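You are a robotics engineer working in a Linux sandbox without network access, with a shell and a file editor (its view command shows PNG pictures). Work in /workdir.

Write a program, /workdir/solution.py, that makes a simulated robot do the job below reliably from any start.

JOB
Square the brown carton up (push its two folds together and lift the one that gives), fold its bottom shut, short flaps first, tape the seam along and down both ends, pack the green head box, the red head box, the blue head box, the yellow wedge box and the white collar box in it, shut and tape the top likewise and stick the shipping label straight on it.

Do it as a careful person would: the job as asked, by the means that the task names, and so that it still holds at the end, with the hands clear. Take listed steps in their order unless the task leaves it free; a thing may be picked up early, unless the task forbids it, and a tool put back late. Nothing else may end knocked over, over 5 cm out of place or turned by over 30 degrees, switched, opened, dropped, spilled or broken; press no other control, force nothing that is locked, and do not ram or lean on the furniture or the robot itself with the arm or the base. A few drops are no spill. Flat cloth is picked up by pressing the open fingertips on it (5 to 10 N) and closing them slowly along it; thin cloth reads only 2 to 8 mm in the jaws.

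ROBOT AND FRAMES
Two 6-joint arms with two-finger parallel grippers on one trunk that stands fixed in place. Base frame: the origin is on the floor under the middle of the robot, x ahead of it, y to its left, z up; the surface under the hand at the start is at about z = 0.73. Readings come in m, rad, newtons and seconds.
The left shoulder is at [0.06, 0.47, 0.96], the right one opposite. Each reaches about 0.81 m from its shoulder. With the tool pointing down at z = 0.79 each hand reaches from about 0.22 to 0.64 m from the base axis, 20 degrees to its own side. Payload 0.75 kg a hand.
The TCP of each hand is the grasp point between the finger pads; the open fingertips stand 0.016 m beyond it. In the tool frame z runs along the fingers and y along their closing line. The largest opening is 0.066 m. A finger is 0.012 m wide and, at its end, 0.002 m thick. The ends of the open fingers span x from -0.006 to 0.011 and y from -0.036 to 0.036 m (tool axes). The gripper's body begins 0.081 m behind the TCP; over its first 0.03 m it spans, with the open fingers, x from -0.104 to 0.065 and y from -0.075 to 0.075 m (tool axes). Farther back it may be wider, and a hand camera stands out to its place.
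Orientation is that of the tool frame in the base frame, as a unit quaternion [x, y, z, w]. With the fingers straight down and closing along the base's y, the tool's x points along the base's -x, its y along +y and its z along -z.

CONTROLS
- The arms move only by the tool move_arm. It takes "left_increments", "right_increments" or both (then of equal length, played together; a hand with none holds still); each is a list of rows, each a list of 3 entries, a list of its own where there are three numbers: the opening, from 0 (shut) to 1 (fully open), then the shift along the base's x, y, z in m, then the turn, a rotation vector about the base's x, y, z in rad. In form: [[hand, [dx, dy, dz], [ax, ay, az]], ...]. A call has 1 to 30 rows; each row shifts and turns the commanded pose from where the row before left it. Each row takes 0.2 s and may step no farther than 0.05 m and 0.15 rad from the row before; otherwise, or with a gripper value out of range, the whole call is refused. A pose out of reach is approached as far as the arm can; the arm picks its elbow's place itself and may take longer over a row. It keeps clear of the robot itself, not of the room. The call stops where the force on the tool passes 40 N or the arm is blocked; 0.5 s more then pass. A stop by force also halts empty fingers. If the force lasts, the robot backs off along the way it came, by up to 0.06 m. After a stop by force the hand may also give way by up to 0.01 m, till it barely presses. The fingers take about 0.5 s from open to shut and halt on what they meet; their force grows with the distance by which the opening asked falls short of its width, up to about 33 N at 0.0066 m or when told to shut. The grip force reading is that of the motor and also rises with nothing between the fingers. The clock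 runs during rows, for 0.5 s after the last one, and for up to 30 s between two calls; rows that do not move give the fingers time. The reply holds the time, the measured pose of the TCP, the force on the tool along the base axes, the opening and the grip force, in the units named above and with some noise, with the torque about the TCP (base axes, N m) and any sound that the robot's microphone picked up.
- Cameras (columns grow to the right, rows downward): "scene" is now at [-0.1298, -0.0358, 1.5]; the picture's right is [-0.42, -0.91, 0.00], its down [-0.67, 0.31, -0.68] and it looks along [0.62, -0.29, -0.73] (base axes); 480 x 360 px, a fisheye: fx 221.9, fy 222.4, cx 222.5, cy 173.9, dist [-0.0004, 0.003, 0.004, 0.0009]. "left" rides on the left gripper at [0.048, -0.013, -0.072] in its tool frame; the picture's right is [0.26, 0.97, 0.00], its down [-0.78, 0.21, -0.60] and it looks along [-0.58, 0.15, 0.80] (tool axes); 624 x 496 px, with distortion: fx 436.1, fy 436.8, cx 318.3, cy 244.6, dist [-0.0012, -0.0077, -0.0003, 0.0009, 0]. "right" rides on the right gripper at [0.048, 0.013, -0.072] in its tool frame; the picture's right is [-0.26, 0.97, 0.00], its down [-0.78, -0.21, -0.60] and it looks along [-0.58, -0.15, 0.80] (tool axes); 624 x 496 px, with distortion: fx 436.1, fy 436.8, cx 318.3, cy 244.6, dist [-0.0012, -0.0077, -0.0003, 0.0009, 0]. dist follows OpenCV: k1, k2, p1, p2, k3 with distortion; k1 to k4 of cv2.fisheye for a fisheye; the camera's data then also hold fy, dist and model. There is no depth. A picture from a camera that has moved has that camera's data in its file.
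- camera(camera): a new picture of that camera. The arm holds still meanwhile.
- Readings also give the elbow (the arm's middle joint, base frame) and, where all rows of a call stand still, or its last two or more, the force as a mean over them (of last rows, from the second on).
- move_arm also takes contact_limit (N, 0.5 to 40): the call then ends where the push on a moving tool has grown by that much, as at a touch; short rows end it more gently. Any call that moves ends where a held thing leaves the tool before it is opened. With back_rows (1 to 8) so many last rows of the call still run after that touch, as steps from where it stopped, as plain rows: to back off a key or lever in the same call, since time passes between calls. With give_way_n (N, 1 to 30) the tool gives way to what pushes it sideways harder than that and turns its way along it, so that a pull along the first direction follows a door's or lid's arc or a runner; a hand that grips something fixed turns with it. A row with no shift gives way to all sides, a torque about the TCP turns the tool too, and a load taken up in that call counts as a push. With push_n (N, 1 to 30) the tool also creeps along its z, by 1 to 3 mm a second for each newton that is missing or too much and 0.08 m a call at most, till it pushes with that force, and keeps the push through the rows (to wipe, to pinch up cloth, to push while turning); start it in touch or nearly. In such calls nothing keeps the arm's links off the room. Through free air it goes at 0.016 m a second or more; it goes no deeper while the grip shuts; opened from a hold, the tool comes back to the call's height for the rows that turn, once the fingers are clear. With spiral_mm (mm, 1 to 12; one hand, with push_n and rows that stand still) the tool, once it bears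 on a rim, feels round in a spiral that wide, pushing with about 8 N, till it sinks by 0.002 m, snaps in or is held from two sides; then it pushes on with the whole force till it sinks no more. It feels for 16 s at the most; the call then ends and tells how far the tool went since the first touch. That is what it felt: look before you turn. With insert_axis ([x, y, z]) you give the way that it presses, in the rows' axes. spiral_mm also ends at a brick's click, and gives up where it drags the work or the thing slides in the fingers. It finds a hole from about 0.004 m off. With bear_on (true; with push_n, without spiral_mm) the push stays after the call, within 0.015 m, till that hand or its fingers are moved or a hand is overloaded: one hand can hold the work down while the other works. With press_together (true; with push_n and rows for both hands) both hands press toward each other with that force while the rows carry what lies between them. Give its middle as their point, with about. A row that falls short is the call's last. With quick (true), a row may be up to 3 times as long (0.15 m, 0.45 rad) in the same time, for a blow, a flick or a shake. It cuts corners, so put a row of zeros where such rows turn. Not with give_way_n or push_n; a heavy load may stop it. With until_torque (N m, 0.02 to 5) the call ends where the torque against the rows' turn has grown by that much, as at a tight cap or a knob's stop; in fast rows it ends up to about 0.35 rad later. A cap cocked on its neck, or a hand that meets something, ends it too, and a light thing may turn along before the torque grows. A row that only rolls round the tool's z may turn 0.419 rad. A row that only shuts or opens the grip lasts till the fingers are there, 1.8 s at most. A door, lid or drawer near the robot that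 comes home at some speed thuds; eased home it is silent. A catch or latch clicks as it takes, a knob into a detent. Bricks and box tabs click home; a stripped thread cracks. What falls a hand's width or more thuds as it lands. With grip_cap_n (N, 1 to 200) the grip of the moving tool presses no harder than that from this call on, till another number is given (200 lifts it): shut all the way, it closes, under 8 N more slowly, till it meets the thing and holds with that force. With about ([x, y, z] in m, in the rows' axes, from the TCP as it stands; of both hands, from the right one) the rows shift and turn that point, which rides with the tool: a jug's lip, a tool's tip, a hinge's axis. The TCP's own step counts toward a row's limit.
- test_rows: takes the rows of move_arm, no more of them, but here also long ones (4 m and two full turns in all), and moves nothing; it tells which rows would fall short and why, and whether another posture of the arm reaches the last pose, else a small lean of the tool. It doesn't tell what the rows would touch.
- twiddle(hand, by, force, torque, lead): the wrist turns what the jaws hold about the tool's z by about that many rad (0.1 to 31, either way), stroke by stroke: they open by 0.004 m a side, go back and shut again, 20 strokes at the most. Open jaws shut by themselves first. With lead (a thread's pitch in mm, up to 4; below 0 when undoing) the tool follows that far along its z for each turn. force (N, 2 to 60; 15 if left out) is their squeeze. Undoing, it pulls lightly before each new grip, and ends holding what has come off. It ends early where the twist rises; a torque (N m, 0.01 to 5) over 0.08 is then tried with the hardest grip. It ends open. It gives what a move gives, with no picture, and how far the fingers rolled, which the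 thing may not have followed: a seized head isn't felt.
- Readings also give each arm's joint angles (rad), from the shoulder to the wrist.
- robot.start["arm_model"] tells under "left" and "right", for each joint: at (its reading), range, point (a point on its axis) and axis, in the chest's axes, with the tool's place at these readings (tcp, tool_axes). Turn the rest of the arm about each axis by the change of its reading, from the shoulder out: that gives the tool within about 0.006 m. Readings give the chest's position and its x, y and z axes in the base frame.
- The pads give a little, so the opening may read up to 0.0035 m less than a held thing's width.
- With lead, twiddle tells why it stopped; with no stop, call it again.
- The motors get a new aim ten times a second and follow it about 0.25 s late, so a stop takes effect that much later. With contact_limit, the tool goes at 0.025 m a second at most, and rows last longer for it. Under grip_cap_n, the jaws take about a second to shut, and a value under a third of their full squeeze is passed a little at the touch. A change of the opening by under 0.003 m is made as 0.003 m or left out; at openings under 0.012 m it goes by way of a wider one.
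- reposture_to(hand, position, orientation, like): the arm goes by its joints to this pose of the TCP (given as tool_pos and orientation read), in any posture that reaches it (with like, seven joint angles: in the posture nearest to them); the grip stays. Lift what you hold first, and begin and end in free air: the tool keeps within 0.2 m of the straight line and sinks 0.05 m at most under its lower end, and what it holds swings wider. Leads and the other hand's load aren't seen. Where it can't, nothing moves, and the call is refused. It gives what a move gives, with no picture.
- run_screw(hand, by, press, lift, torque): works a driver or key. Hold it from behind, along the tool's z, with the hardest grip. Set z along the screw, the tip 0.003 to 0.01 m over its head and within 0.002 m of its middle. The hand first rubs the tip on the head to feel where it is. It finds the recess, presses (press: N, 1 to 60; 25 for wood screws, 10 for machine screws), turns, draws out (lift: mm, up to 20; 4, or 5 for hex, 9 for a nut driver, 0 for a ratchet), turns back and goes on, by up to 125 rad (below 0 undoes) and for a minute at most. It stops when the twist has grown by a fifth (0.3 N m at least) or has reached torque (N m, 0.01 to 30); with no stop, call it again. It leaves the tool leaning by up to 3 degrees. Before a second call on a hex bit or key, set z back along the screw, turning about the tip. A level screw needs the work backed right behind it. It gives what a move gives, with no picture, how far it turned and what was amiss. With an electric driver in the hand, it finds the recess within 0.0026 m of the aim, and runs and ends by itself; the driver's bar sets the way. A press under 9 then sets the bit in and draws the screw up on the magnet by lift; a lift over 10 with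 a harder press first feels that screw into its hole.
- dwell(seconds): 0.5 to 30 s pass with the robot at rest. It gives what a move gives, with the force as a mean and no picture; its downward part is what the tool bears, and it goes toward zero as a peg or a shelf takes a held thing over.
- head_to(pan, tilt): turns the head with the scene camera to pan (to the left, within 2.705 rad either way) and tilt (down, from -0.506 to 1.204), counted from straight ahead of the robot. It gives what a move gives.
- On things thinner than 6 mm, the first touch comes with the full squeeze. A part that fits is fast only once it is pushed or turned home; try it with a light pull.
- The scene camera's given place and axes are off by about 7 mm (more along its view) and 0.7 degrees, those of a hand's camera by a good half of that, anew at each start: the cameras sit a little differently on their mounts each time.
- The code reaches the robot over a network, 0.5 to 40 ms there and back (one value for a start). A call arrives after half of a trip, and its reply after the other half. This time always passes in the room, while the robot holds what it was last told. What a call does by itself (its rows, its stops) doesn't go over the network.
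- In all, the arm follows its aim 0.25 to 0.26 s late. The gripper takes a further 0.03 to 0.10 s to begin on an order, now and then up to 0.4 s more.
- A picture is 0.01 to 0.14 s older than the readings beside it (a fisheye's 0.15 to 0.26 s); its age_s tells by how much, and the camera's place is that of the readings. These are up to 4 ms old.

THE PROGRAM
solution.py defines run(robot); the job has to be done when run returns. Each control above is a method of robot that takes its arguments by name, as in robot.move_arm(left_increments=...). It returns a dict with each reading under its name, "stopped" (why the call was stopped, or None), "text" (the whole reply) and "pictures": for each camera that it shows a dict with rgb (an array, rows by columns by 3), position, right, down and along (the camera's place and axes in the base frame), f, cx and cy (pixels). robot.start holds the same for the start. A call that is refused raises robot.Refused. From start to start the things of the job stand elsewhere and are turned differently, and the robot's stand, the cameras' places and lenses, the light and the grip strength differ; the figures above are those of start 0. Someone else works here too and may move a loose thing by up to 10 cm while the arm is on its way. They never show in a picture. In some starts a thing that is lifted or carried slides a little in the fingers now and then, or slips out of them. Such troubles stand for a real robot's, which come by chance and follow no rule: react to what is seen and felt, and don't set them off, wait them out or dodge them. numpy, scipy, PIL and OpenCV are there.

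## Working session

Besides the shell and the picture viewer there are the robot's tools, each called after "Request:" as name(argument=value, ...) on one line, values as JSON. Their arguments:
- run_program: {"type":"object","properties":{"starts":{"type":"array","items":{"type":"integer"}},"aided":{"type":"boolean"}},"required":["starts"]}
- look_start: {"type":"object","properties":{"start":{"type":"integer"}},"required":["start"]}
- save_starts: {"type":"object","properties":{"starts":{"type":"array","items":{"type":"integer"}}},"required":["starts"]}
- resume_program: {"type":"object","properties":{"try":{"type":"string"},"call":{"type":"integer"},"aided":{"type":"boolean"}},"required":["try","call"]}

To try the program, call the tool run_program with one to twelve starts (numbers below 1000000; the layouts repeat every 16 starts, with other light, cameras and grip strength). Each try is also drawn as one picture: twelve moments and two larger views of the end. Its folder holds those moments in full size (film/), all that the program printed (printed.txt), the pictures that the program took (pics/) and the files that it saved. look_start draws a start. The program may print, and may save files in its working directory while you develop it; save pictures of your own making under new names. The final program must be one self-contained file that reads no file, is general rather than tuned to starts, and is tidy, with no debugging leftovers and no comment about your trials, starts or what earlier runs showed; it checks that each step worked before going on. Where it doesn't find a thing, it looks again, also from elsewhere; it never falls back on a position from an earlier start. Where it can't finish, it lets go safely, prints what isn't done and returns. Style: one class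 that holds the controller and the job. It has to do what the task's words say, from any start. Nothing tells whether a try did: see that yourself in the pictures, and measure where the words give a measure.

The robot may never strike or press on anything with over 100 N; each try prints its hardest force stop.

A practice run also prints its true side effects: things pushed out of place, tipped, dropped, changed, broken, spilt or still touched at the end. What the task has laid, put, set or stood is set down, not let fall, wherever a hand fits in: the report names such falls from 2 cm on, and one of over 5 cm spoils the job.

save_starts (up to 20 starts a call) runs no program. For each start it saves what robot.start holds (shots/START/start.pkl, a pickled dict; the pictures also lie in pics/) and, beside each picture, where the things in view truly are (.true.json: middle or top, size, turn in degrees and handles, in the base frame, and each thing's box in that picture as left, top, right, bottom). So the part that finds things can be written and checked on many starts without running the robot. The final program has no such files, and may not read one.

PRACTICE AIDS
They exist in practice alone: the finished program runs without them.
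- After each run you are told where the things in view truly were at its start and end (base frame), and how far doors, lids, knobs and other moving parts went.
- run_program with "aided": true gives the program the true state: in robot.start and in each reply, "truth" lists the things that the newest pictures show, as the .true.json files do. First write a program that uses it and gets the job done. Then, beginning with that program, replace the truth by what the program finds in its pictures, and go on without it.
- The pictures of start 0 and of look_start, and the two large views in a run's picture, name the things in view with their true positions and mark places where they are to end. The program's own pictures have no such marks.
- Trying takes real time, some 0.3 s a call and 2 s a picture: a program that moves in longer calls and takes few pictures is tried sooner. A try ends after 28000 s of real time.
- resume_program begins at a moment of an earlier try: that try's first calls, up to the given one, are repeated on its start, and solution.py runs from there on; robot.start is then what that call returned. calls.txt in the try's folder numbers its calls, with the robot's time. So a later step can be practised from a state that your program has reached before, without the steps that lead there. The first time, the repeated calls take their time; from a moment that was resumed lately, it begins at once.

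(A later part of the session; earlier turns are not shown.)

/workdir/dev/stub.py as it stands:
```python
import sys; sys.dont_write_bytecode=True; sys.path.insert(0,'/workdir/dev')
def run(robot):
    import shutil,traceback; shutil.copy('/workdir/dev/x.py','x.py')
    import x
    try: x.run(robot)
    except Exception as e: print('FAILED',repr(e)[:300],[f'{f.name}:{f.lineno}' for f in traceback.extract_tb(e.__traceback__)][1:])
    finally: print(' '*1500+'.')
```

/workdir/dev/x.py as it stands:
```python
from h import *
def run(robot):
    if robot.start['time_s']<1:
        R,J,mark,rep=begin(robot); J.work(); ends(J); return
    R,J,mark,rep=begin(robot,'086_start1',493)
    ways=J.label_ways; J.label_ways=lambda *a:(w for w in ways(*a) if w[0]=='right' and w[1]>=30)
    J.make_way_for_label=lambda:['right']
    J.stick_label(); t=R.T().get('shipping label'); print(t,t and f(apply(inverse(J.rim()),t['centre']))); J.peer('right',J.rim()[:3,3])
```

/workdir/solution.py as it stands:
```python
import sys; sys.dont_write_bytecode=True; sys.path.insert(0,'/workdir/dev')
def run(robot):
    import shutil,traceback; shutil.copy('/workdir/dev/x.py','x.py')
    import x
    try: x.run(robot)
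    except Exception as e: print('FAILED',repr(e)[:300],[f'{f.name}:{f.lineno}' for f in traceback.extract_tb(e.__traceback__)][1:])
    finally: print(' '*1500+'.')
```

Request:
run_program(starts=[0,2,4,5,8,15], aided=true)

```text
start 0: the program ran to its end; ended at 533 s after 286 calls; force stops 0; side effects: none; picture: runs/090_start0/film.png
truly, at the start (base frame, m): brown carton middle [0.355, -0.14, 0.732], turned -90.0 degrees; green head box middle [0.464, 0.138, 0.745], turned -101.0 degrees; brown carton inside top [0.313, -0.14, 0.808], turned -90.0 degrees; red head box middle [0.269, 0.167, 0.746], turned -108.0 degrees; blue head box middle [0.437, 0.229, 0.747], turned -171.0 degrees; yellow wedge box middle [0.625, 0.069, 0.745], turned 177.0 degrees; white collar box middle [0.55, 0.196, 0.744], turned 10.0 degrees; shipping label middle [0.585, -0.045, 0.805], turned -90.0 degrees; brown carton left wall middle [0.355, -0.105, 0.738], turned to 2.0 degrees (shut 90.0, open 0.0); brown carton left bottom flap middle [0.273, -0.105, 0.738], turned to 0.0 degrees (shut 90.0, open 0.0); brown carton front bottom flap middle [0.269, -0.14, 0.732], turned to 0.0 degrees (shut 90.0, open 0.0); brown carton left top flap middle [0.437, -0.105, 0.738], turned to 0.0 degrees (shut 90.0, open 0.0); brown carton back bottom flap middle [0.269, -0.29, 0.741], turned to 0.0 degrees (shut 90.0, open 0.0); brown carton back wall middle [0.355, -0.29, 0.741], turned to 178.0 degrees (shut 90.0, open 0.0); brown carton front top flap middle [0.441, -0.14, 0.732], turned to 0.0 degrees (shut 90.0, open 0.0); brown carton back top flap middle [0.441, -0.29, 0.741], turned to 0.0 degrees (shut 90.0, open 0.0)
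truly, at the end (base frame, m): brown carton middle [0.233, -0.248, 0.854], turned -79.0 degrees; green head box middle [0.464, 0.138, 0.745], turned -101.0 degrees; brown carton inside top [0.309, -0.234, 0.896], turned -79.0 degrees; red head box middle [0.269, 0.167, 0.746], turned -108.0 degrees; blue head box middle [0.437, 0.229, 0.747], turned -171.0 degrees; yellow wedge box middle [0.584, 0.314, 0.745], turned 121.0 degrees; white collar box middle [0.55, 0.196, 0.744], turned 10.0 degrees; shipping label middle [0.585, -0.045, 0.805], turned -90.0 degrees; red tape gun middle [0.444, -0.64, 0.759], turned -1.0 degrees; brown carton back bottom flap middle [0.348, -0.233, 0.902], turned to 90.5 degrees (shut 90.0, open 0.0); brown carton front bottom flap middle [0.271, -0.241, 0.902], turned to 90.3 degrees (shut 90.0, open 0.0); brown carton front top flap middle [0.234, -0.248, 0.768], turned to 0.7 degrees (shut 90.0, open 0.0)
truly, parts that move: brown carton left wall turns from 90 (shut) to 0 (open) degrees: 2 at the start, 2 to 135 on the way, 87.5 at the end; brown carton left bottom flap turns from 90 (shut) to 0 (open) degrees: 0 at the start, 0 to 155.9 on the way, 93.4 at the end; brown carton front bottom flap turns from 90 (shut) to 0 (open) degrees: 0 at the start, -3.4 to 90.4 on the way, 90.3 at the end; brown carton left top flap turns from 90 (shut) to 0 (open) degrees: 0 at the start, 0 to 0 on the way, 0 at the end; brown carton back bottom flap turns from 90 (shut) to 0 (open) degrees: 0 at the start, -1.5 to 90.6 on the way, 90.5 at the end; brown carton back wall turns from 90 (shut) to 0 (open) degrees: 178 at the start, 45 to 178 on the way, 92.6 at the end; brown carton front top flap turns from 90 (shut) to 0 (open) degrees: 0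 at the start, -2.3 to 2 on the way, 0.7 at the end; brown carton back top flap turns from 90 (shut) to 0 (open) degrees: 0 at the start, -0.4 to 4.4 on the way, 0.8 at the end
46) psi-55 ax(5 100 2) est-true(-4 -8 9) held(36 -4 -6 a1 -35 4)
275 (0.127, -0.039, -57) 12 L(338 -137 912) e(2 1 6) F(3 -2 28) w0 R(282 27 989) e(7 -6 -1) F(-2 8 -3) w23 | roller(129 8 -47) psi-54 ax(5 100 2) est-true(-4 -7 11) held(35 -4 -6 a1 -35 4)
276 (0.127, -0.039, -57) 14 L(338 -137 912) e(2 1 6) F(1 -2 28) w0 R(288 22 987) e(12 -10 -4) F(-0 8 -4) w23 | roller(129 7 -54) psi-52 ax(9 100 0) est-true(-12 -9 18) held(35 -4 -6 a0 -34 8)
#took [True, True, True, True, True, True, False] 0
   [277] heard snap
278 (0.12, 0.13, -10) 0 L(338 -137 912) e(2 1 6) F(1 -0 28) w0 R(300 -106 1212) e(-3 2 -6) F(-1 1 -5) w22 | roller(143 8 120) psi-6 ax(2 100 2) est-true(-15 -2 4) held(36 0 -5 a1 -36 5)
284 laid L(294 551 1033) e(-2 1 -0) F(2 1 1) w0 R(387 -654 741) e(4 -4 3) F(1 0 2) w22 | roller(-480 -214 -148) psi-66 ax(-3 -5 100) est-true(2 23 -75) held(35 -0 -7 a-2 -14 -0)
FAILED RuntimeError('the tape did not take') ['run:4', 'work:1830', 'tape_bottom:1804', 'seal:1792', 'require:568']
                                                                                                                                                                                                                                                                                                                                                                                                                                                                                                                                                                                                                                                                                                                                                                                                                                                                                                                                                                                                                                                                                                                                                                                                                                                                         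                                                                                                                                                                                                                                                                                   .

start 2: the program ran to its end; ended at 796 s after 468 calls; force stops 0; side effects: none; picture: runs/090_start2/film.png
truly, at the start (base frame, m): green head box middle [0.277, -0.02, 0.745], turned -10.0 degrees; brown carton inside top [0.318, -0.19, 0.808], turned -106.0 degrees; red head box middle [0.249, 0.096, 0.746], turned 74.0 degrees; blue head box middle [0.425, 0.232, 0.747], turned 42.0 degrees; yellow wedge box middle [0.349, 0.128, 0.745], turned 24.0 degrees; white collar box middle [0.393, 0.036, 0.744], turned -47.0 degrees; shipping label middle [0.579, -0.057, 0.805], turned -120.0 degrees; brown carton left wall middle [0.368, -0.167, 0.738], turned to 2.0 degrees (shut 90.0, open 0.0); brown carton left top flap middle [0.448, -0.19, 0.738], turned to 0.0 degrees (shut 90.0, open 0.0); brown carton left bottom flap middle [0.289, -0.145, 0.738], turned to 0.0 degrees (shut 90.0, open 0.0); brown carton front top flap middle [0.442, -0.224, 0.732], turned to 0.0 degrees (shut 90.0, open 0.0); brown carton front bottom flap middle [0.276, -0.178, 0.732], turned to 0.0 degrees (shut 90.0, open 0.0); brown carton back wall middle [0.318, -0.345, 0.741], turned to 178.0 degrees (shut 90.0, open 0.0); brown carton back top flap middle [0.401, -0.369, 0.741], turned to 0.0 degrees (shut 90.0, open 0.0); brown carton back bottom flap middle [0.235, -0.322, 0.741], turned to 0.0 degrees (shut 90.0, open 0.0); label feeder middle [0.601, -0.071, 0.767], turned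 -120.0 degrees
truly, at the end (base frame, m): brown carton middle [0.369, -0.081, 0.78], turned -87.0 degrees; green head box middle [0.246, -0.088, 0.752], turned 98.0 degrees; brown carton inside top [0.293, -0.086, 0.738], turned -87.0 degrees; red head box middle [0.242, 0.214, 0.746], turned 98.0 degrees; blue head box middle [0.425, 0.232, 0.747], turned 42.0 degrees; yellow wedge box middle [0.311, 0.201, 0.745], turned 30.0 degrees; shipping label middle [0.579, -0.057, 0.805], turned -120.0 degrees; brown carton left top flap middle [0.286, 0.023, 0.862], turned to 0.0 degrees (shut 90.0, open 0.0); brown carton back top flap middle [0.194, -0.097, 0.859], turned to -36.1 degrees (shut 90.0, open 0.0); brown carton left wall middle [0.286, 0.023, 0.78], turned to 87.6 degrees (shut 90.0, open 0.0); brown carton back wall middle [0.216, -0.096, 0.78], turned to 92.4 degrees (shut 90.0, open 0.0); brown carton left bottom flap middle [0.29, -0.015, 0.736], turned to 89.9 degrees (shut 90.0, open 0.0); brown carton front top flap middle [0.39, -0.08, 0.86], turned to -33.3 degrees (shut 90.0, open 0.0); brown carton back bottom flap middle [0.255, -0.094, 0.732], turned to 90.2 degrees (shut 90.0, open 0.0); brown carton right top flap middle [0.299, -0.2, 0.862], turned to -0.0 degrees (shut 90.0, open 0.0); brown carton front bottom flap middle [0.331, -0.083, 0.732], turned to 90.2 degrees (shut 90.0, open 0.0)
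truly, parts that move: brown carton left wall turns from 90 (shut) to 0 (open) degrees: 2 at the start, 2 to 135.1 on the way, 87.6 at the end; brown carton left top flap turns from 90 (shut) to 0 (open) degrees: 0 at the start, -0.8 to 0.4 on the way, 0 at the end; brown carton left bottom flap turns from 90 (shut) to 0 (open) degrees: 0 at the start, -0.1 to 158.9 on the way, 89.9 at the end; brown carton front top flap turns from 90 (shut) to 0 (open) degrees: 0 at the start, -59.1 to 2 on the way, -33.3 at the end; brown carton front bottom flap turns from 90 (shut) to 0 (open) degrees: 0 at the start, -2.6 to 90.4 on the way, 90.2 at the end; brown carton back wall turns from 90 (shut) to 0 (open) degrees: 178 at the start, 45 to 178 on the way, 92.4 at the end; brown carton back top flap turns from 90 (shut) to 0 (open) degrees: 0 at the start, -69.1 to 4.1 on the way, -36.1 at the end; brown carton back bottom flap turns from 90 (shut) to 0 (open) degrees: 0 at the start, -1.4 to 90.5 on the way, 90.2 at the end
 780 h93 c88 t0) t[-59 -0 -67 0] err(-0 7 -0 h-2) est c90 [0 0 0 0]
445 {'left': 5, 'right': 5} L(200 -85 878) e(-14 -4 3) F(-1 5 -0) w0 R(380 -84 875) e(15 -8 -0) F(4 2 -1) w0 | true(293 -88 780 h93 c88 t0) t[-33 -0 -36 0] err(-4 10 -0 h-1) est c90 [0 0 0 0]
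449 see 0.91 true(369 -4 780 h0 c90 t0) t[? ? ? ?] err(-69 -78 0 h95) est c88 [-34 0 -34 0]
== step 5 standing the carton upright @449 t=766.9 real=1316
451 refind green left True 279 308 -181 err -1,8,-0
463 low L(248 -80 758) e(-1 -1 -0) F(-3 6 -1) w30 R(218 -698 1032) e(-0 -0 -1) F(1 -0 0) w0 | true(293 -88 780 h93 c88 t0) t[? ? -36 0] err(7 6 0 h2) est c88 [-34 0 -34 0]
465 open L(249 -83 747) e(-0 -4 3) F(-3 5 4) w38 R(218 -698 1032) e(-0 -0 -1) F(0 -0 -0) w0 | true(293 -88 780 h93 c88 t0) t[? ? -36 0] err(7 6 -0 h2) est c88 [-34 0 -34 0]
#packed green 0.79 [ 6. 48.]
== step 6 packing the green box @468 t=796.4 real=1354
FAILED RuntimeError('the red box cannot be reached') ['run:4', 'work:1830', 'pack:1643', 'require:568']
                                                                                                                                                                                                                                                                                                                                                                                                                                                                                                                                                                                                                                                                                                                                                                                                                                                                                                                                                                                                                                                                                                                                                                                                                                                                                                                                                                                                                                                                                                                                                            .

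start 4: the program ran to its end; ended at 621 s after 355 calls; force stops 0; side effects: order carton back bottom is still touched; order gun is still touched; picture: runs/090_start4/film.png
truly, at the start (base frame, m): brown carton middle [0.398, -0.289, 0.732], turned -117.0 degrees; green head box middle [0.53, 0.081, 0.745], turned -59.0 degrees; brown carton inside top [0.361, -0.27, 0.808], turned -117.0 degrees; red head box middle [0.414, 0.121, 0.746], turned -84.0 degrees; blue head box middle [0.274, -0.026, 0.747], turned 46.0 degrees; yellow wedge box middle [0.453, -0.068, 0.745], turned 75.0 degrees; white collar box middle [0.43, 0.236, 0.744], turned 114.0 degrees; shipping label middle [0.58, -0.177, 0.805], turned -99.0 degrees; brown carton left wall middle [0.414, -0.258, 0.738], turned to 2.0 degrees (shut 90.0, open 0.0); brown carton left bottom flap middle [0.341, -0.22, 0.738], turned to 0.0 degrees (shut 90.0, open 0.0); brown carton front bottom flap middle [0.321, -0.25, 0.732], turned to 0.0 degrees (shut 90.0, open 0.0); brown carton left top flap middle [0.487, -0.295, 0.738], turned to 0.0 degrees (shut 90.0, open 0.0); brown carton front top flap middle [0.475, -0.328, 0.732], turned to 0.0 degrees (shut 90.0, open 0.0); brown carton back wall middle [0.33, -0.422, 0.741], turned to 178.0 degrees (shut 90.0, open 0.0); brown carton back bottom flap middle [0.253, -0.383, 0.741], turned to 0.0 degrees (shut 90.0, open 0.0); brown carton back top flap middle [0.407, -0.462, 0.741], turned to 0.0 degrees (shut 90.0, open 0.0)
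truly, at the end (base frame, m): brown carton middle [0.237, -0.253, 0.854], turned -80.0 degrees; brown carton inside top [0.313, -0.239, 0.896], turned -80.0 degrees; blue head box middle [0.253, 0.257, 0.747], turned 61.0 degrees; yellow wedge box middle [0.564, -0.361, 0.745], turned 60.0 degrees; white collar box middle [0.43, 0.236, 0.744], turned 114.0 degrees; shipping label middle [0.58, -0.177, 0.805], turned -99.0 degrees; brown carton left bottom flap middle [0.301, -0.164, 0.893], turned to 97.2 degrees (shut 90.0, open 0.0); red tape gun middle [0.255, -0.013, 1.011], turned -90.0 degrees; brown carton left wall middle [0.293, -0.127, 0.854], turned to 91.6 degrees (shut 90.0, open 0.0); brown carton back bottom flap middle [0.35, -0.228, 0.902], turned to 90.6 degrees (shut 90.0, open 0.0); brown carton back wall middle [0.388, -0.222, 0.854], turned to 88.4 degrees (shut 90.0, open 0.0); brown carton front bottom flap middle [0.275, -0.246, 0.902], turned to 90.5 degrees (shut 90.0, open 0.0); brown carton left top flap middle [0.293, -0.127, 0.771], turned to 0.0 degrees (shut 90.0, open 0.0); brown carton back top flap middle [0.387, -0.222, 0.768], turned to 1.1 degrees (shut 90.0, open 0.0); brown carton right bottom flap middle [0.324, -0.31, 0.895], turned to 95.5 degrees (shut 90.0, open 0.0); brown carton front top flap middle [0.237, -0.253, 0.768], turned to 0.5 degrees (shut 90.0, open 0.0)
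truly, parts that move: brown carton left wall turns from 90 (shut) to 0 (open) degrees: 2 at the start, 2 to 135.1 on the way, 91.6 at the end; brown carton left bottom flap turns from 90 (shut) to 0 (open) degrees: 0 at the start, 0 to 159.4 on the way, 97.2 at the end; brown carton front bottom flap turns from 90 (shut) to 0 (open) degrees: 0 at the start, -4.6 to 90.6 on the way, 90.5 at the end; brown carton left top flap turns from 90 (shut) to 0 (open) degrees: 0 at the start, 0 to 0 on the way, 0 at the end; brown carton front top flap turns from 90 (shut) to 0 (open) degrees: 0 at the start, -1.1 to 3.1 on the way, 0.5 at the end; brown carton back wall turns from 90 (shut) to 0 (open) degrees: 178 at the start, 45 to 178 on the way, 88.4 at the end; brown carton back bottom flap turns from 90 (shut) to 0 (open) degrees: 0 at the start, 0 to 90.7 on the way, 90.6 at the end; brown carton back top flap turns from 90 (shut) to 0 (open) degrees: 0 at the start, 0 to 3.8 on the way, 1.1 at the end
 | roller(-78 41 18) psi3 ax(-15 98 14) est-true(-2 -30 -10) held(35 -4 -4 a10 -30 -1)
346 (-0.084, 0.016, 2) 14 L(291 -156 908) e(-0 3 2) F(-2 4 23) w66 R(342 -351 1102) e(-1 -4 -9) F(0 -2 10) w21 | roller(-75 47 18) psi4 ax(-18 97 15) est-true(-4 -34 -11) held(35 -4 -5 a11 -29 -1)
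   [347] heard snap
347 (-0.01, 0.016, 6) 8 L(291 -156 908) e(-0 3 2) F(-0 6 23) w66 R(333 -290 1097) e(-0 -3 -10) F(-2 -3 -3) w21 | roller(1 44 18) psi8 ax(-12 98 15) est-true(-6 -30 -13) held(36 -3 -5 a8 -29 1)
353 (0.108, 0.016, 0) 8 L(338 -137 911) e(2 0 6) F(1 -1 28) w0 R(309 -154 1097) e(-1 -3 -14) F(-0 -3 -7) w21 | roller(118 50 15) psi2 ax(-13 98 17) est-true(-7 -34 -13) held(36 -2 -8 a9 -29 0)
   [355] right hand SHORT row 2 (row 2: the arm is stretched; short by 0.006 m and 0.017 rad)
FAILED RuntimeError('a move was cut short (right hand out of reach, approached as far as the arm can)') ['run:4', 'work:1830', 'tape_bottom:1804', 'seal:1787', 'tape:1598', 'roll:1553', 'glide:748', 'require:568']
                                                                                                                                                                                                                                                                                                                                                                                                                                                                                                                                                                                                                                                                                                                                                                                                                                                                                                                                                                                                                                                                                                                                                                                                                                                                                                                                                                                                                                                                                                                                                            .

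start 5: the program ran to its end; ended at 135 s after 78 calls; force stops 0; side effects: none; picture: runs/090_start5/film.png
truly, at the start (base frame, m): brown carton middle [0.325, -0.204, 0.732], turned -66.0 degrees; green head box middle [0.533, 0.154, 0.745], turned -99.0 degrees; brown carton inside top [0.286, -0.221, 0.808], turned -66.0 degrees; red head box middle [0.471, 0.058, 0.746], turned -2.0 degrees; blue head box middle [0.446, 0.26, 0.747], turned -57.0 degrees; yellow wedge box middle [0.343, 0.164, 0.745], turned 123.0 degrees; white collar box middle [0.334, 0.063, 0.744], turned 112.0 degrees; shipping label middle [0.587, -0.112, 0.805], turned -70.0 degrees; brown carton left wall middle [0.31, -0.172, 0.738], turned to 2.0 degrees (shut 90.0, open 0.0); brown carton left top flap middle [0.386, -0.138, 0.738], turned to 0.0 degrees (shut 90.0, open 0.0); brown carton front top flap middle [0.404, -0.168, 0.732], turned to 0.0 degrees (shut 90.0, open 0.0); brown carton left bottom flap middle [0.235, -0.205, 0.738], turned to 0.0 degrees (shut 90.0, open 0.0); brown carton back wall middle [0.386, -0.341, 0.741], turned to 178.0 degrees (shut 90.0, open 0.0); brown carton back top flap middle [0.465, -0.305, 0.741], turned to 0.0 degrees (shut 90.0, open 0.0); brown carton back bottom flap middle [0.307, -0.376, 0.741], turned to 0.0 degrees (shut 90.0, open 0.0); label feeder middle [0.611, -0.103, 0.767], turned -70.0 degrees
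truly, at the end (base frame, m): green head box middle [0.533, 0.154, 0.745], turned -99.0 degrees; red head box middle [0.58, 0.26, 0.746], turned 0.0 degrees; blue head box middle [0.446, 0.26, 0.747], turned -57.0 degrees; yellow wedge box middle [0.354, 0.184, 0.745], turned 90.0 degrees; white collar box middle [0.254, 0.182, 0.744], turned 60.0 degrees; shipping label middle [0.587, -0.112, 0.805], turned -70.0 degrees; brown carton left bottom flap middle [0.235, -0.205, 0.738], turned to 0.0 degrees (shut 90.0, open 0.0); brown carton left wall middle [0.31, -0.172, 0.738], turned to 2.0 degrees (shut 90.0, open 0.0); brown carton left top flap middle [0.386, -0.138, 0.738], turned to 0.0 degrees (shut 90.0, open 0.0); brown carton front top flap middle [0.404, -0.168, 0.732], turned to 0.0 degrees (shut 90.0, open 0.0); brown carton back bottom flap middle [0.307, -0.376, 0.741], turned to 0.0 degrees (shut 90.0, open 0.0); brown carton back wall middle [0.386, -0.341, 0.741], turned to 178.0 degrees (shut 90.0, open 0.0); brown carton back top flap middle [0.465, -0.305, 0.741], turned to 0.0 degrees (shut 90.0, open 0.0); label feeder middle [0.611, -0.103, 0.767], turned -70.0 degrees
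truly, parts that move: brown carton left wall turns from 90 (shut) to 0 (open) degrees: 2 at the start, 2 to 2 on the way, 2 at the end; brown carton left top flap turns from 90 (shut) to 0 (open) degrees: 0 at the start, 0 to 0 on the way, 0 at the end; brown carton front top flap turns from 90 (shut) to 0 (open) degrees: 0 at the start, 0 to 0 on the way, 0 at the end; brown carton left bottom flap turns from 90 (shut) to 0 (open) degrees: 0 at the start, 0 to 0 on the way, 0 at the end; brown carton back wall turns from 90 (shut) to 0 (open) degrees: 178 at the start, 178 to 178 on the way, 178 at the end; brown carton back top flap turns from 90 (shut) to 0 (open) degrees: 0 at the start, 0 to 0 on the way, 0 at the end; brown carton back bottom flap turns from 90 (shut) to 0 (open) degrees: 0 at the start, 0 to 0 on the way, 0 at the end; brown carton front bottom flap turns from 90 (shut) to 0 (open) degrees: 0 at the start, 0 to 0 on the way, 0 at the end
    true(325 -127 732 h0 c90 t0) t[? ? ? ?] err(32 -146 4 h114) est c2 [0 0 0 0]
29 refind carton scene True 327 -205 114 err 2,-1,-0
== step 0 finding the things @29 t=62.3 real=117
32 refind yellow left True 344 165 122 err 1,1,-1
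47 refind white left True 335 63 111 err 1,0,-1
59 refind red left True 472 55 -2 err 1,-3,0
== step 1 clearing the work area @75 t=127.9 real=211
76 refind carton scene True 327 -205 114 err ?
   [78] right hand SHORT row 4 (row 4: the arm would meet the robot's body; short by 0.01 m and 0.0 rad)
FAILED RuntimeError('a move was cut short (right hand out of reach, approached as far as the arm can)') ['run:4', 'work:1830', 'square:1290', 'lay_out_carton:1209', 'drag:1176', 'glide:748', 'require:568']
                                                                                                                                                                                                                                                                                                                                                                                                                                                                                                                                                                                                                                                                                                                                                                                                                                                                                                                                                                                                                                                                                                                                                                                                                                                                                                                                                                                                                                                                                                                                                            .

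start 8: the program ran to its end; ended at 519 s after 305 calls; force stops 0; side effects: order carton back bottom is still touched; order gun is still touched; picture: runs/090_start8/film.png
truly, at the start (base frame, m): brown carton middle [0.402, -0.188, 0.732], turned -89.0 degrees; green head box middle [0.259, -0.036, 0.745], turned -161.0 degrees; brown carton inside top [0.36, -0.188, 0.808], turned -89.0 degrees; red head box middle [0.386, 0.082, 0.746], turned 122.0 degrees; blue head box middle [0.439, -0.013, 0.747], turned -169.0 degrees; yellow wedge box middle [0.369, 0.233, 0.745], turned 162.0 degrees; white collar box middle [0.525, 0.169, 0.744], turned -179.0 degrees; shipping label middle [0.553, -0.187, 0.805], turned -88.0 degrees; brown carton left bottom flap middle [0.319, -0.153, 0.738], turned to 0.0 degrees (shut 90.0, open 0.0); brown carton left wall middle [0.402, -0.152, 0.738], turned to 2.0 degrees (shut 90.0, open 0.0); brown carton front bottom flap middle [0.316, -0.189, 0.732], turned to 0.0 degrees (shut 90.0, open 0.0); brown carton left top flap middle [0.484, -0.151, 0.738], turned to 0.0 degrees (shut 90.0, open 0.0); brown carton back bottom flap middle [0.318, -0.339, 0.741], turned to 0.0 degrees (shut 90.0, open 0.0); brown carton back wall middle [0.404, -0.337, 0.741], turned to 178.0 degrees (shut 90.0, open 0.0); brown carton front top flap middle [0.489, -0.187, 0.732], turned to 0.0 degrees (shut 90.0, open 0.0); brown carton back top flap middle [0.49, -0.336, 0.741], turned to 0.0 degrees (shut 90.0, open 0.0)
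truly, at the end (base frame, m): brown carton middle [0.232, -0.242, 0.854], turned -83.0 degrees; green head box middle [0.253, 0.257, 0.745], turned -121.0 degrees; shipping label middle [0.553, -0.187, 0.805], turned -88.0 degrees; brown carton left bottom flap middle [0.3, -0.157, 0.896], turned to 92.8 degrees (shut 90.0, open 0.0); red tape gun middle [0.277, -0.017, 1.016], turned -88.0 degrees; brown carton left wall middle [0.294, -0.119, 0.854], turned to 91.7 degrees (shut 90.0, open 0.0); brown carton back bottom flap middle [0.346, -0.223, 0.902], turned to 90.4 degrees (shut 90.0, open 0.0); brown carton front bottom flap middle [0.262, -0.238, 0.925], turned to 53.5 degrees (shut 90.0, open 0.0); brown carton left top flap middle [0.294, -0.119, 0.771], turned to -0.2 degrees (shut 90.0, open 0.0); brown carton front top flap middle [0.23, -0.242, 0.768], turned to -1.5 degrees (shut 90.0, open 0.0); label feeder middle [0.579, -0.186, 0.767], turned -88.0 degrees
truly, parts that move: brown carton left bottom flap turns from 90 (shut) to 0 (open) degrees: 0 at the start, 0 to 159.5 on the way, 92.8 at the end; brown carton left wall turns from 90 (shut) to 0 (open) degrees: 2 at the start, 2 to 135.1 on the way, 91.7 at the end; brown carton front bottom flap turns from 90 (shut) to 0 (open) degrees: 0 at the start, -5.2 to 90.8 on the way, 53.5 at the end; brown carton left top flap turns from 90 (shut) to 0 (open) degrees: 0 at the start, -0.3 to 0 on the way, -0.2 at the end; brown carton back bottom flap turns from 90 (shut) to 0 (open) degrees: 0 at the start, -0.9 to 90.5 on the way, 90.4 at the end; brown carton back wall turns from 90 (shut) to 0 (open) degrees: 178 at the start, 45 to 178 on the way, 88.3 at the end; brown carton front top flap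 turns from 90 (shut) to 0 (open) degrees: 0 at the start, -1.5 to 2 on the way, -1.5 at the end; brown carton back top flap turns from 90 (shut) to 0 (open) degrees: 0 at the start, -0.7 to 4.4 on the way, 0.8 at the end
49 1100) e(-2 -2 -3) F(1 -0 11) w22 | roller(-86 18 16) psi1 ax(-2 100 5) est-true(2 -15 -4) held(40 -0 -9 a1 -34 -1)
297 (-0.084, 0.016, 2) 14 L(298 -156 912) e(1 3 6) F(-1 1 24) w65 R(338 -350 1100) e(-2 -3 -3) F(1 -1 12) w22 | roller(-83 15 16) psi2 ax(5 100 5) est-true(-3 -12 -3) held(39 -1 -9 a-2 -35 1)
298 (-0.01, 0.016, 6) 8 L(298 -156 912) e(1 3 6) F(-1 4 26) w65 R(332 -291 1096) e(-0 -3 -4) F(0 -2 1) w22 | roller(-12 20 17) psi6 ax(-5 100 7) est-true(-1 -17 -5) held(40 0 -9 a3 -34 -1)
304 (0.108, 0.016, 0) 8 L(346 -138 914) e(3 1 8) F(3 -3 23) w0 R(314 -152 1099) e(-2 -2 -5) F(-1 -3 1) w22 | roller(110 20 15) psi0 ax(-4 100 7) est-true(-1 -13 -4) held(40 0 -7 a2 -34 -0)
   [305] right hand SHORT row 29 (row 29: the arm is stretched; short by 0.003 m and 0.017 rad)
FAILED RuntimeError('a move was cut short (right hand out of reach, approached as far as the arm can)') ['run:4', 'work:1830', 'tape_bottom:1804', 'seal:1787', 'tape:1598', 'roll:1553', 'glide:748', 'require:568']
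                                                                                                                                                                                                                                                                                                                                                                                                                                                                                                                                                                                                                                                                                                                                                                                                                                                                                                                                                                                                                                                                                                                                                                                                                                                                                                                                                                                                                                                                                                                                                            .

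start 15: the program ran to its end; ended at 597 s after 353 calls; force stops 1, the hardest at 42 N; side effects: order carton back bottom is still touched; order gun is still touched; picture: runs/090_start15/film.png
truly, at the start (base frame, m): brown carton middle [0.336, -0.104, 0.732], turned -92.0 degrees; green head box middle [0.388, 0.061, 0.745], turned -172.0 degrees; brown carton inside top [0.294, -0.103, 0.808], turned -92.0 degrees; red head box middle [0.276, 0.172, 0.746], turned 170.0 degrees; blue head box middle [0.382, 0.269, 0.747], turned -6.0 degrees; yellow wedge box middle [0.412, 0.146, 0.745], turned 132.0 degrees; white collar box middle [0.524, -0.172, 0.744], turned 42.0 degrees; shipping label middle [0.618, 0.074, 0.805], turned -64.0 degrees; brown carton left wall middle [0.337, -0.069, 0.738], turned to 2.0 degrees (shut 90.0, open 0.0); brown carton left bottom flap middle [0.255, -0.066, 0.738], turned to 0.0 degrees (shut 90.0, open 0.0); brown carton back wall middle [0.331, -0.254, 0.741], turned to 178.0 degrees (shut 90.0, open 0.0); brown carton left top flap middle [0.42, -0.072, 0.738], turned to 0.0 degrees (shut 90.0, open 0.0); brown carton front top flap middle [0.422, -0.108, 0.732], turned to 0.0 degrees (shut 90.0, open 0.0); brown carton back bottom flap middle [0.244, -0.251, 0.741], turned to 0.0 degrees (shut 90.0, open 0.0); brown carton back top flap middle [0.417, -0.257, 0.741], turned to 0.0 degrees (shut 90.0, open 0.0); label feeder middle [0.641, 0.085, 0.767], turned -64.0 degrees
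truly, at the end (base frame, m): brown carton middle [0.23, -0.254, 0.854], turned -79.0 degrees; green head box middle [0.53, 0.187, 0.745], turned 180.0 degrees; brown carton inside top [0.305, -0.239, 0.896], turned -79.0 degrees; red head box middle [0.276, 0.172, 0.746], turned 170.0 degrees; blue head box middle [0.382, 0.269, 0.747], turned -6.0 degrees; yellow wedge box middle [0.403, 0.163, 0.745], turned 180.0 degrees; white collar box middle [0.534, -0.178, 0.744], turned 61.0 degrees; shipping label middle [0.618, 0.074, 0.805], turned -64.0 degrees; brown carton left bottom flap middle [0.29, -0.166, 0.892], turned to 99.2 degrees (shut 90.0, open 0.0); brown carton left wall middle [0.283, -0.129, 0.854], turned to 89.7 degrees (shut 90.0, open 0.0); red tape gun middle [0.33, -0.381, 1.048], turned 157.0 degrees; brown carton front bottom flap middle [0.267, -0.246, 0.901], turned to 90.9 degrees (shut 90.0, open 0.0); brown carton back bottom flap middle [0.343, -0.232, 0.901], turned to 91.0 degrees (shut 90.0, open 0.0); brown carton back wall middle [0.38, -0.224, 0.854], turned to 90.3 degrees (shut 90.0, open 0.0); brown carton left top flap middle [0.283, -0.129, 0.771], turned to 0.1 degrees (shut 90.0, open 0.0); brown carton front top flap middle [0.232, -0.253, 0.768], turned to 4.4 degrees (shut 90.0, open 0.0)
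truly, parts that move: brown carton left wall turns from 90 (shut) to 0 (open) degrees: 2 at the start, 2 to 135.1 on the way, 89.7 at the end; brown carton left bottom flap turns from 90 (shut) to 0 (open) degrees: 0 at the start, 0 to 158.5 on the way, 99.2 at the end; brown carton back wall turns from 90 (shut) to 0 (open) degrees: 178 at the start, 45 to 178 on the way, 90.3 at the end; brown carton left top flap turns from 90 (shut) to 0 (open) degrees: 0 at the start, 0 to 0.1 on the way, 0.1 at the end; brown carton front top flap turns from 90 (shut) to 0 (open) degrees: 0 at the start, -0.7 to 4.4 on the way, 4.4 at the end; brown carton back bottom flap turns from 90 (shut) to 0 (open) degrees: 0 at the start, 0 to 91 on the way, 91 at the end; brown carton back top flap turns from 90 (shut) to 0 (open) degrees: 0 at the start, -0.7 to 2.9 on the way, 1.3 at the end; brown carton front bottom flap turns from 90 (shut) to 0 (open) degrees: 0 at the start, -5.3 to 90.9 on the way, 90.9 at the end
 False] 0
344 (0.12, 0.13, -10) 0 L(334 -136 911) e(1 1 5) F(0 -1 27) w0 R(299 -107 1222) e(-1 1 1) F(1 0 -6) w23 | roller(151 21 135) psi-3 ax(-2 100 5) est-true(-26 -15 -3) held(38 1 -8 a4 -34 7)
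348 see gun roller(-130 10 16) psi-2 ax(-2 100 3) est-true(-25 -9 -17) held(39 1 -4 a3 -35 6) in hand -30 0 -2 0 -27 0
   [352] heard rip
352 (-0.142, -0.058, -8) 0 L(289 -157 908) e(-0 3 2) F(-2 5 23) w66 R(365 -367 1100) e(12 2 52) F(5 -1 30) w22 | roller(-101 12 17) psi-0 ax(4 99 10) est-true(-27 -49 -21) held(42 3 -6 a-0 -23 7)
   [353] stopped: stopped in row 1 (right hand): the force on the tool passed its limit at 42 N (the readings are from after the
   [353] heard rip
FAILED RuntimeError('a move was cut short (stopped in row 1 (right hand): the force on the tool passed its limit at 42 N (the readings are from after the stop); the commanded pose is now the measured one)') ['run:4', 'work:1830', 'tape_bottom:1804', 'seal:1787', 'tape:1583', 'settle:759', 'glide:748', 'require:568']
                                                                                                                                                                                                                                                                                                                                                                                                                                                                                                                                                                                                                                                                                                                                                                                                                                                                                                                                                                                                                                                                                                                                                                                                                                                                                                                                                                                                                                                                                                                                                            .
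```

```bash
cd /workdir; sed -i "s/' '\*1500/' '*2100/" solution.py dev/stub.py; for s in 0 2 4 8 15; do echo "=== $s"; grep -h -E '^==|#took|FAILED' runs/090_start$s/printed.txt | cut -c1-100 | tr '\n' ';' | sed 's/== //g'; echo; done
```

```text
=== 0
step 0 finding the things @29 t=62.5 real=123;step 1 clearing the work area @45 t=99.4 real=170;laid @53 t=116.2 real=198;opened @78 t=149.8 real=266;opened @98 t=180.3 real=314;step 2 squaring the carton @98 t=180.3 real=314;standing @109 t=199.8 real=347;step 3 folding the bottom shut @146 t=274.8 real=490;at taping @157 t=291.9 real=517;gun @165 t=306.1 real=540;#took [True, True, True, True, True, True, False] 0;#took [True, True, True, True, True, True, False] 0;#took [True, True, True, True, True, True, False] 0;FAILED RuntimeError('the tape did not take') ['run:4', 'work:1830', 'tape_bottom:1804', 'seal:1792',;
=== 2
step 0 finding the things @29 t=62.1 real=108;step 1 clearing the work area @74 t=130.6 real=204;laid @99 t=177.9 real=273;opened @123 t=208.5 real=326;laid @133 t=222.2 real=348;opened @158 t=253.0 real=403;laid @168 t=266.3 real=425;opened @192 t=296.4 real=479;laid @202 t=309.7 real=500;opened @227 t=340.1 real=553;laid @237 t=353.6 real=577;opened @262 t=387.7 real=640;opened @283 t=418.6 real=691;step 2 squaring the carton @283 t=418.6 real=691;standing @292 t=437.1 real=721;step 3 folding the bottom shut @328 t=511.5 real=847;at taping @339 t=529.2 real=873;gun @346 t=542.3 real=892;#took [True, True, True, True, True, True, False] 0;#took [True, True, True, True, True, True, True] 2;step 4 taping the bottom @419 t=692.9 real=1201;flipped @429 t=719.0 real=1248;step 5 standing the carton upright @449 t=766.9 real=1316;step 6 packing the green box @468 t=796.4 real=1354;FAILED RuntimeError('the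 red box cannot be reached') ['run:4', 'work:1830', 'pack:1643', 'require:56;
=== 4
step 0 finding the things @29 t=62.7 real=120;step 1 clearing the work area @73 t=136.0 real=223;laid @98 t=183.5 real=293;opened @125 t=218.6 real=353;laid @135 t=232.9 real=377;opened @162 t=267.9 real=445;opened @182 t=298.5 real=496;step 2 squaring the carton @182 t=298.5 real=496;standing @192 t=317.2 real=529;step 3 folding the bottom shut @231 t=394.9 real=669;at taping @242 t=412.6 real=698;gun @251 t=427.1 real=721;#took [True, True, True, True, True, True, False] 0;#took [True, False, True, True, False, False, False] 0;FAILED RuntimeError('a move was cut short (right hand out of reach, approached as far as the arm can;
=== 8
step 0 finding the things @29 t=63.3 real=123;step 1 clearing the work area @72 t=133.2 real=223;laid @88 t=170.4 real=280;opened @113 t=201.7 real=336;laid @123 t=215.4 real=359;opened @148 t=246.4 real=416;laid @158 t=259.8 real=440;opened @183 t=294.5 real=503;opened @204 t=326.4 real=556;step 2 squaring the carton @204 t=326.4 real=556;standing @214 t=345.5 real=589;step 3 folding the bottom shut @251 t=422.4 real=727;at taping @262 t=439.9 real=755;gun @271 t=454.9 real=779;FAILED RuntimeError('a move was cut short (right hand out of reach, approached as far as the arm can;
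=== 15
step 0 finding the things @29 t=63.6 real=109;step 1 clearing the work area @73 t=132.7 real=204;laid @81 t=150.1 real=231;opened @106 t=181.4 real=284;laid @116 t=195.1 real=307;opened @141 t=226.4 real=364;laid @151 t=240.0 real=388;opened @177 t=275.3 real=451;opened @198 t=307.4 real=502;step 2 squaring the carton @198 t=307.4 real=502;standing @208 t=326.6 real=534;step 3 folding the bottom shut @246 t=404.0 real=666;at taping @257 t=421.8 real=694;gun @267 t=438.4 real=718;#took [True, True, True, True, True, True, False] 0;#took [True, False, True, True, False, False, False] 0;FAILED RuntimeError('a move was cut short (stopped in row 1 (right hand): the force on the tool pass;
```

```bash
cd /workdir; cat > g.sh <<'E'
#!/bin/bash
# g.sh RUN from to : gun lines between call numbers
grep -v '^          ' $(ls -d /workdir/runs/$1* | head -1)/printed.txt | awk -v a=$2 -v b=$3 '{n=$1; gsub(/[\[\]]/,"",n); if (n+0>0) cur=n+0; if (cur>=a && cur<=b) print}' | sed 's/L([^R]*R([^)]*) //; s/heard //; s/^ *\[[0-9]*\]/    /' | cut -c1-200 | awk '/^    /{s=s $0; next}{print $0 s; s=""}' | sed 's/  */ /g; s/(-0\./(-./; s/(0\./(./; s/, 0\./ ./; s/, -0\./ -./'
E
chmod +x g.sh; ./g.sh 090_start0 150 215
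```

```text
153 squeezed e(-1 1 -1) F(-2 -13 2) w0 | true(318 -82 854 h95 c90 t0) b[53 97 53 94] err(-3 -1 -0 h-1) est c89 [53 92 53 92]
154 down e(-1 2 2) F(-1 -10 7) w0 | true(309 -227 855 h100 c88 t0) b[53 97 53 94] err(7 145 -1 h-6) est c89 [53 92 53 92]
157 see 0.94 true(307 -228 854 h101 c88 t0) b[53 97 53 93] err(-2 -2 -0 h0) est c93 [53 92 53 92]
== at taping @157 t=291.9 real=517
159 refind gun right True 319 -583 10 err -1,1,0
163 gripped e(0 -1 -0) F(2 -2 4) w22 | roller(-386 -179 -143) psi88 ax(0 -0 100) est-true(-1 16 -82) held(52 1 -3 a-0 -10 -1)
164 swung e(-1 -0 -3) F(-0 -0 -7) w22 | roller(-386 -208 -135) psi0 ax(-0 -46 89) est-true(-0 3 1) held(46 1 -6 a-0 -38 -0)
== gun @165 t=306.1 real=540
171 see gun roller(-159 -6 15) psi-9 ax(-2 100 -2) est-true(2 4 2) held(50 0 -2 a1 -38 -1) in hand -2 -0 -2 0 -27 -0
176 (-.142 -.058, -8) 0 e(1 -0 4) F(1 -0 -3) w22 | roller(-145 -5 -56) psi-9 ax(-2 100 -2) est-true(3 4 2) held(50 0 -2 a1 -38 -1)
178 (-.126 -.046, -6) 9 e(-2 8 -2) F(2 -6 -7) w23 | roller(-128 -1 -51) psi-10 ax(-3 100 0) est-true(16 6 4) held(50 3 -1 a-1 -38 -6)
179 (-.126 -.046, -6) 12 e(-3 11 -1) F(3 -6 -7) w24 | roller(-126 0 -50) psi-11 ax(-5 100 0) est-true(22 6 5) held(49 4 -2 a-0 -38 -9)
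180 (-.126 -.038, -6) 9 e(-4 13 -1) F(0 -4 -7) w24 | roller(-127 4 -42) psi-11 ax(-6 100 2) est-true(25 3 4) held(50 2 -2 a-1 -37 -9)
181 (-.126 -.038, -6) 12 e(-3 12 1) F(3 -6 -5) w24 | roller(-128 2 -41) psi-11 ax(-5 100 2) est-true(25 3 4) held(50 3 -1 a-0 -37 -9) rip
182 (-.126 -.028, -6) 9 e(-4 13 -0) F(1 -4 -8) w24 | roller(-129 3 -32) psi-12 ax(-5 100 2) est-true(28 2 4) held(49 3 -1 a-1 -37 -10)
183 (-.126 -.028, -6) 12 e(-4 14 1) F(0 -5 -8) w24 | roller(-128 3 -31) psi-12 ax(-5 100 2) est-true(27 3 4) held(49 3 -1 a-1 -37 -10) rip
184 (-.126 -.014, -6) 9 e(-4 14 -1) F(1 -4 -7) w24 | roller(-128 4 -18) psi-12 ax(-5 100 2) est-true(28 2 5) held(49 2 -1 a-1 -37 -10)
185 (-.126 -.014, -6) 12 e(-5 15 0) F(-0 -7 -8) w25 | roller(-129 7 -17) psi-13 ax(-8 100 3) est-true(30 0 5) held(49 3 -1 a-0 -36 -11)
186 (-.126 -.014, -6) 14 e(-6 15 0) F(1 -8 -6) w25 | roller(-126 7 -17) psi-12 ax(-9 100 3) est-true(29 -0 4) held(50 3 -1 a1 -36 -11)
187 (-.127 .008, -5) 4 e(-2 6 -1) F(-1 -0 -6) w23 | roller(-128 1 1) psi-7 ax(-6 100 0) est-true(12 4 6) held(46 1 -2 a1 -38 -5) rip
188 (-.084 .026, 2) 0 e(-0 -1 -1) F(-1 -2 -6) w22 | roller(-89 -3 18) psi0 ax(-1 100 -2) est-true(5 6 7) held(45 0 -3 a-0 -39 -2)
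189 (-.084 .016, 2) 9 e(2 1 8) F(1 -1 15) w22 | roller(-84 -4 16) psi2 ax(4 100 0) est-true(1 -1 7) held(44 0 -3 a-3 -36 0) rip
190 (-.01 .016, 6) 8 e(2 -3 6) F(-0 -3 9) w22 | roller(-10 7 16) psi7 ax(-7 100 2) est-true(-2 -9 7) held(45 1 -4 a4 -35 -1) rip, rip
196 (.108 .016, 0) 8 e(1 -2 2) F(1 -2 7) w22 | roller(116 8 13) psi3 ax(3 100 5) est-true(-6 -7 6) held(45 0 -3 a-1 -34 2) rip, rip, rip
197 (.136 -.02, -57) 0 e(0 -2 3) F(-0 -10 -5) w22 | roller(130 9 -21) psi-56 ax(4 100 2) est-true(5 -6 3) held(45 -2 -2 a-0 -35 0)
199 (.127 -.02, -57) 9 e(-0 -0 0) F(-1 15 -3) w23 | roller(128 8 -29) psi-53 ax(5 100 0) est-true(-3 -6 11) held(45 -3 -4 a-0 -35 4) rip
200 (.135 -.038, -57) 0 e(1 1 2) F(0 1 -3) w23 | roller(144 5 -50) psi-51 ax(4 100 0) est-true(-8 -4 14) held(47 -2 -2 a0 -35 5)
201 (.127 -.039, -57) 9 e(4 -3 -1) F(-1 8 -5) w24 | roller(128 6 -52) psi-52 ax(6 100 0) est-true(-7 -6 15) held(46 -3 -3 a1 -35 6)
202 (.127 -.039, -57) 12 e(4 -4 -0) F(-1 7 -3) w24 | roller(130 5 -54) psi-51 ax(5 100 -0) est-true(-11 -4 18) held(46 -4 -3 a1 -35 8)
203 (.127 -.039, -57) 14 e(7 -5 0) F(-1 15 -2) w24 | roller(130 4 -55) psi-50 ax(7 100 -0) est-true(-12 -5 19) held(46 -4 -4 a1 -35 8)
#took [True, True, True, True, True, True, False] 0
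204 (.12 .13, -10) 0 e(-2 0 -3) F(-0 1 -7) w22 | roller(120 -2 121) psi-10 ax(2 100 -2) est-true(-1 7 6) held(46 -0 -1 a-1 -38 1) snap
208 see gun roller(-156 -7 7) psi-8 ax(0 100 -2) est-true(-0 5 0) held(45 0 -1 a-0 -38 0) in hand -8 0 -2 0 -27 -0
212 (-.142 -.058, -8) 0 e(2 1 3) F(1 -0 -2) w22 | roller(-137 -6 -56) psi-8 ax(1 100 -2) est-true(-0 4 -0) held(46 0 -2 a-1 -38 0)
214 (-.126 -.046, -6) 9 e(-3 8 0) F(1 -6 -7) w24 | roller(-126 0 -48) psi-11 ax(-2 100 -0) est-true(19 5 2) held(45 4 -2 a-1 -38 -7)
215 (-.126 -.046, -6) 12 e(-4 11 1) F(2 -7 -8) w24 | roller(-127 5 -47) psi-12 ax(-5 100 2) est-true(25 2 3) held(45 4 -2 a-0 -37 -9)
```

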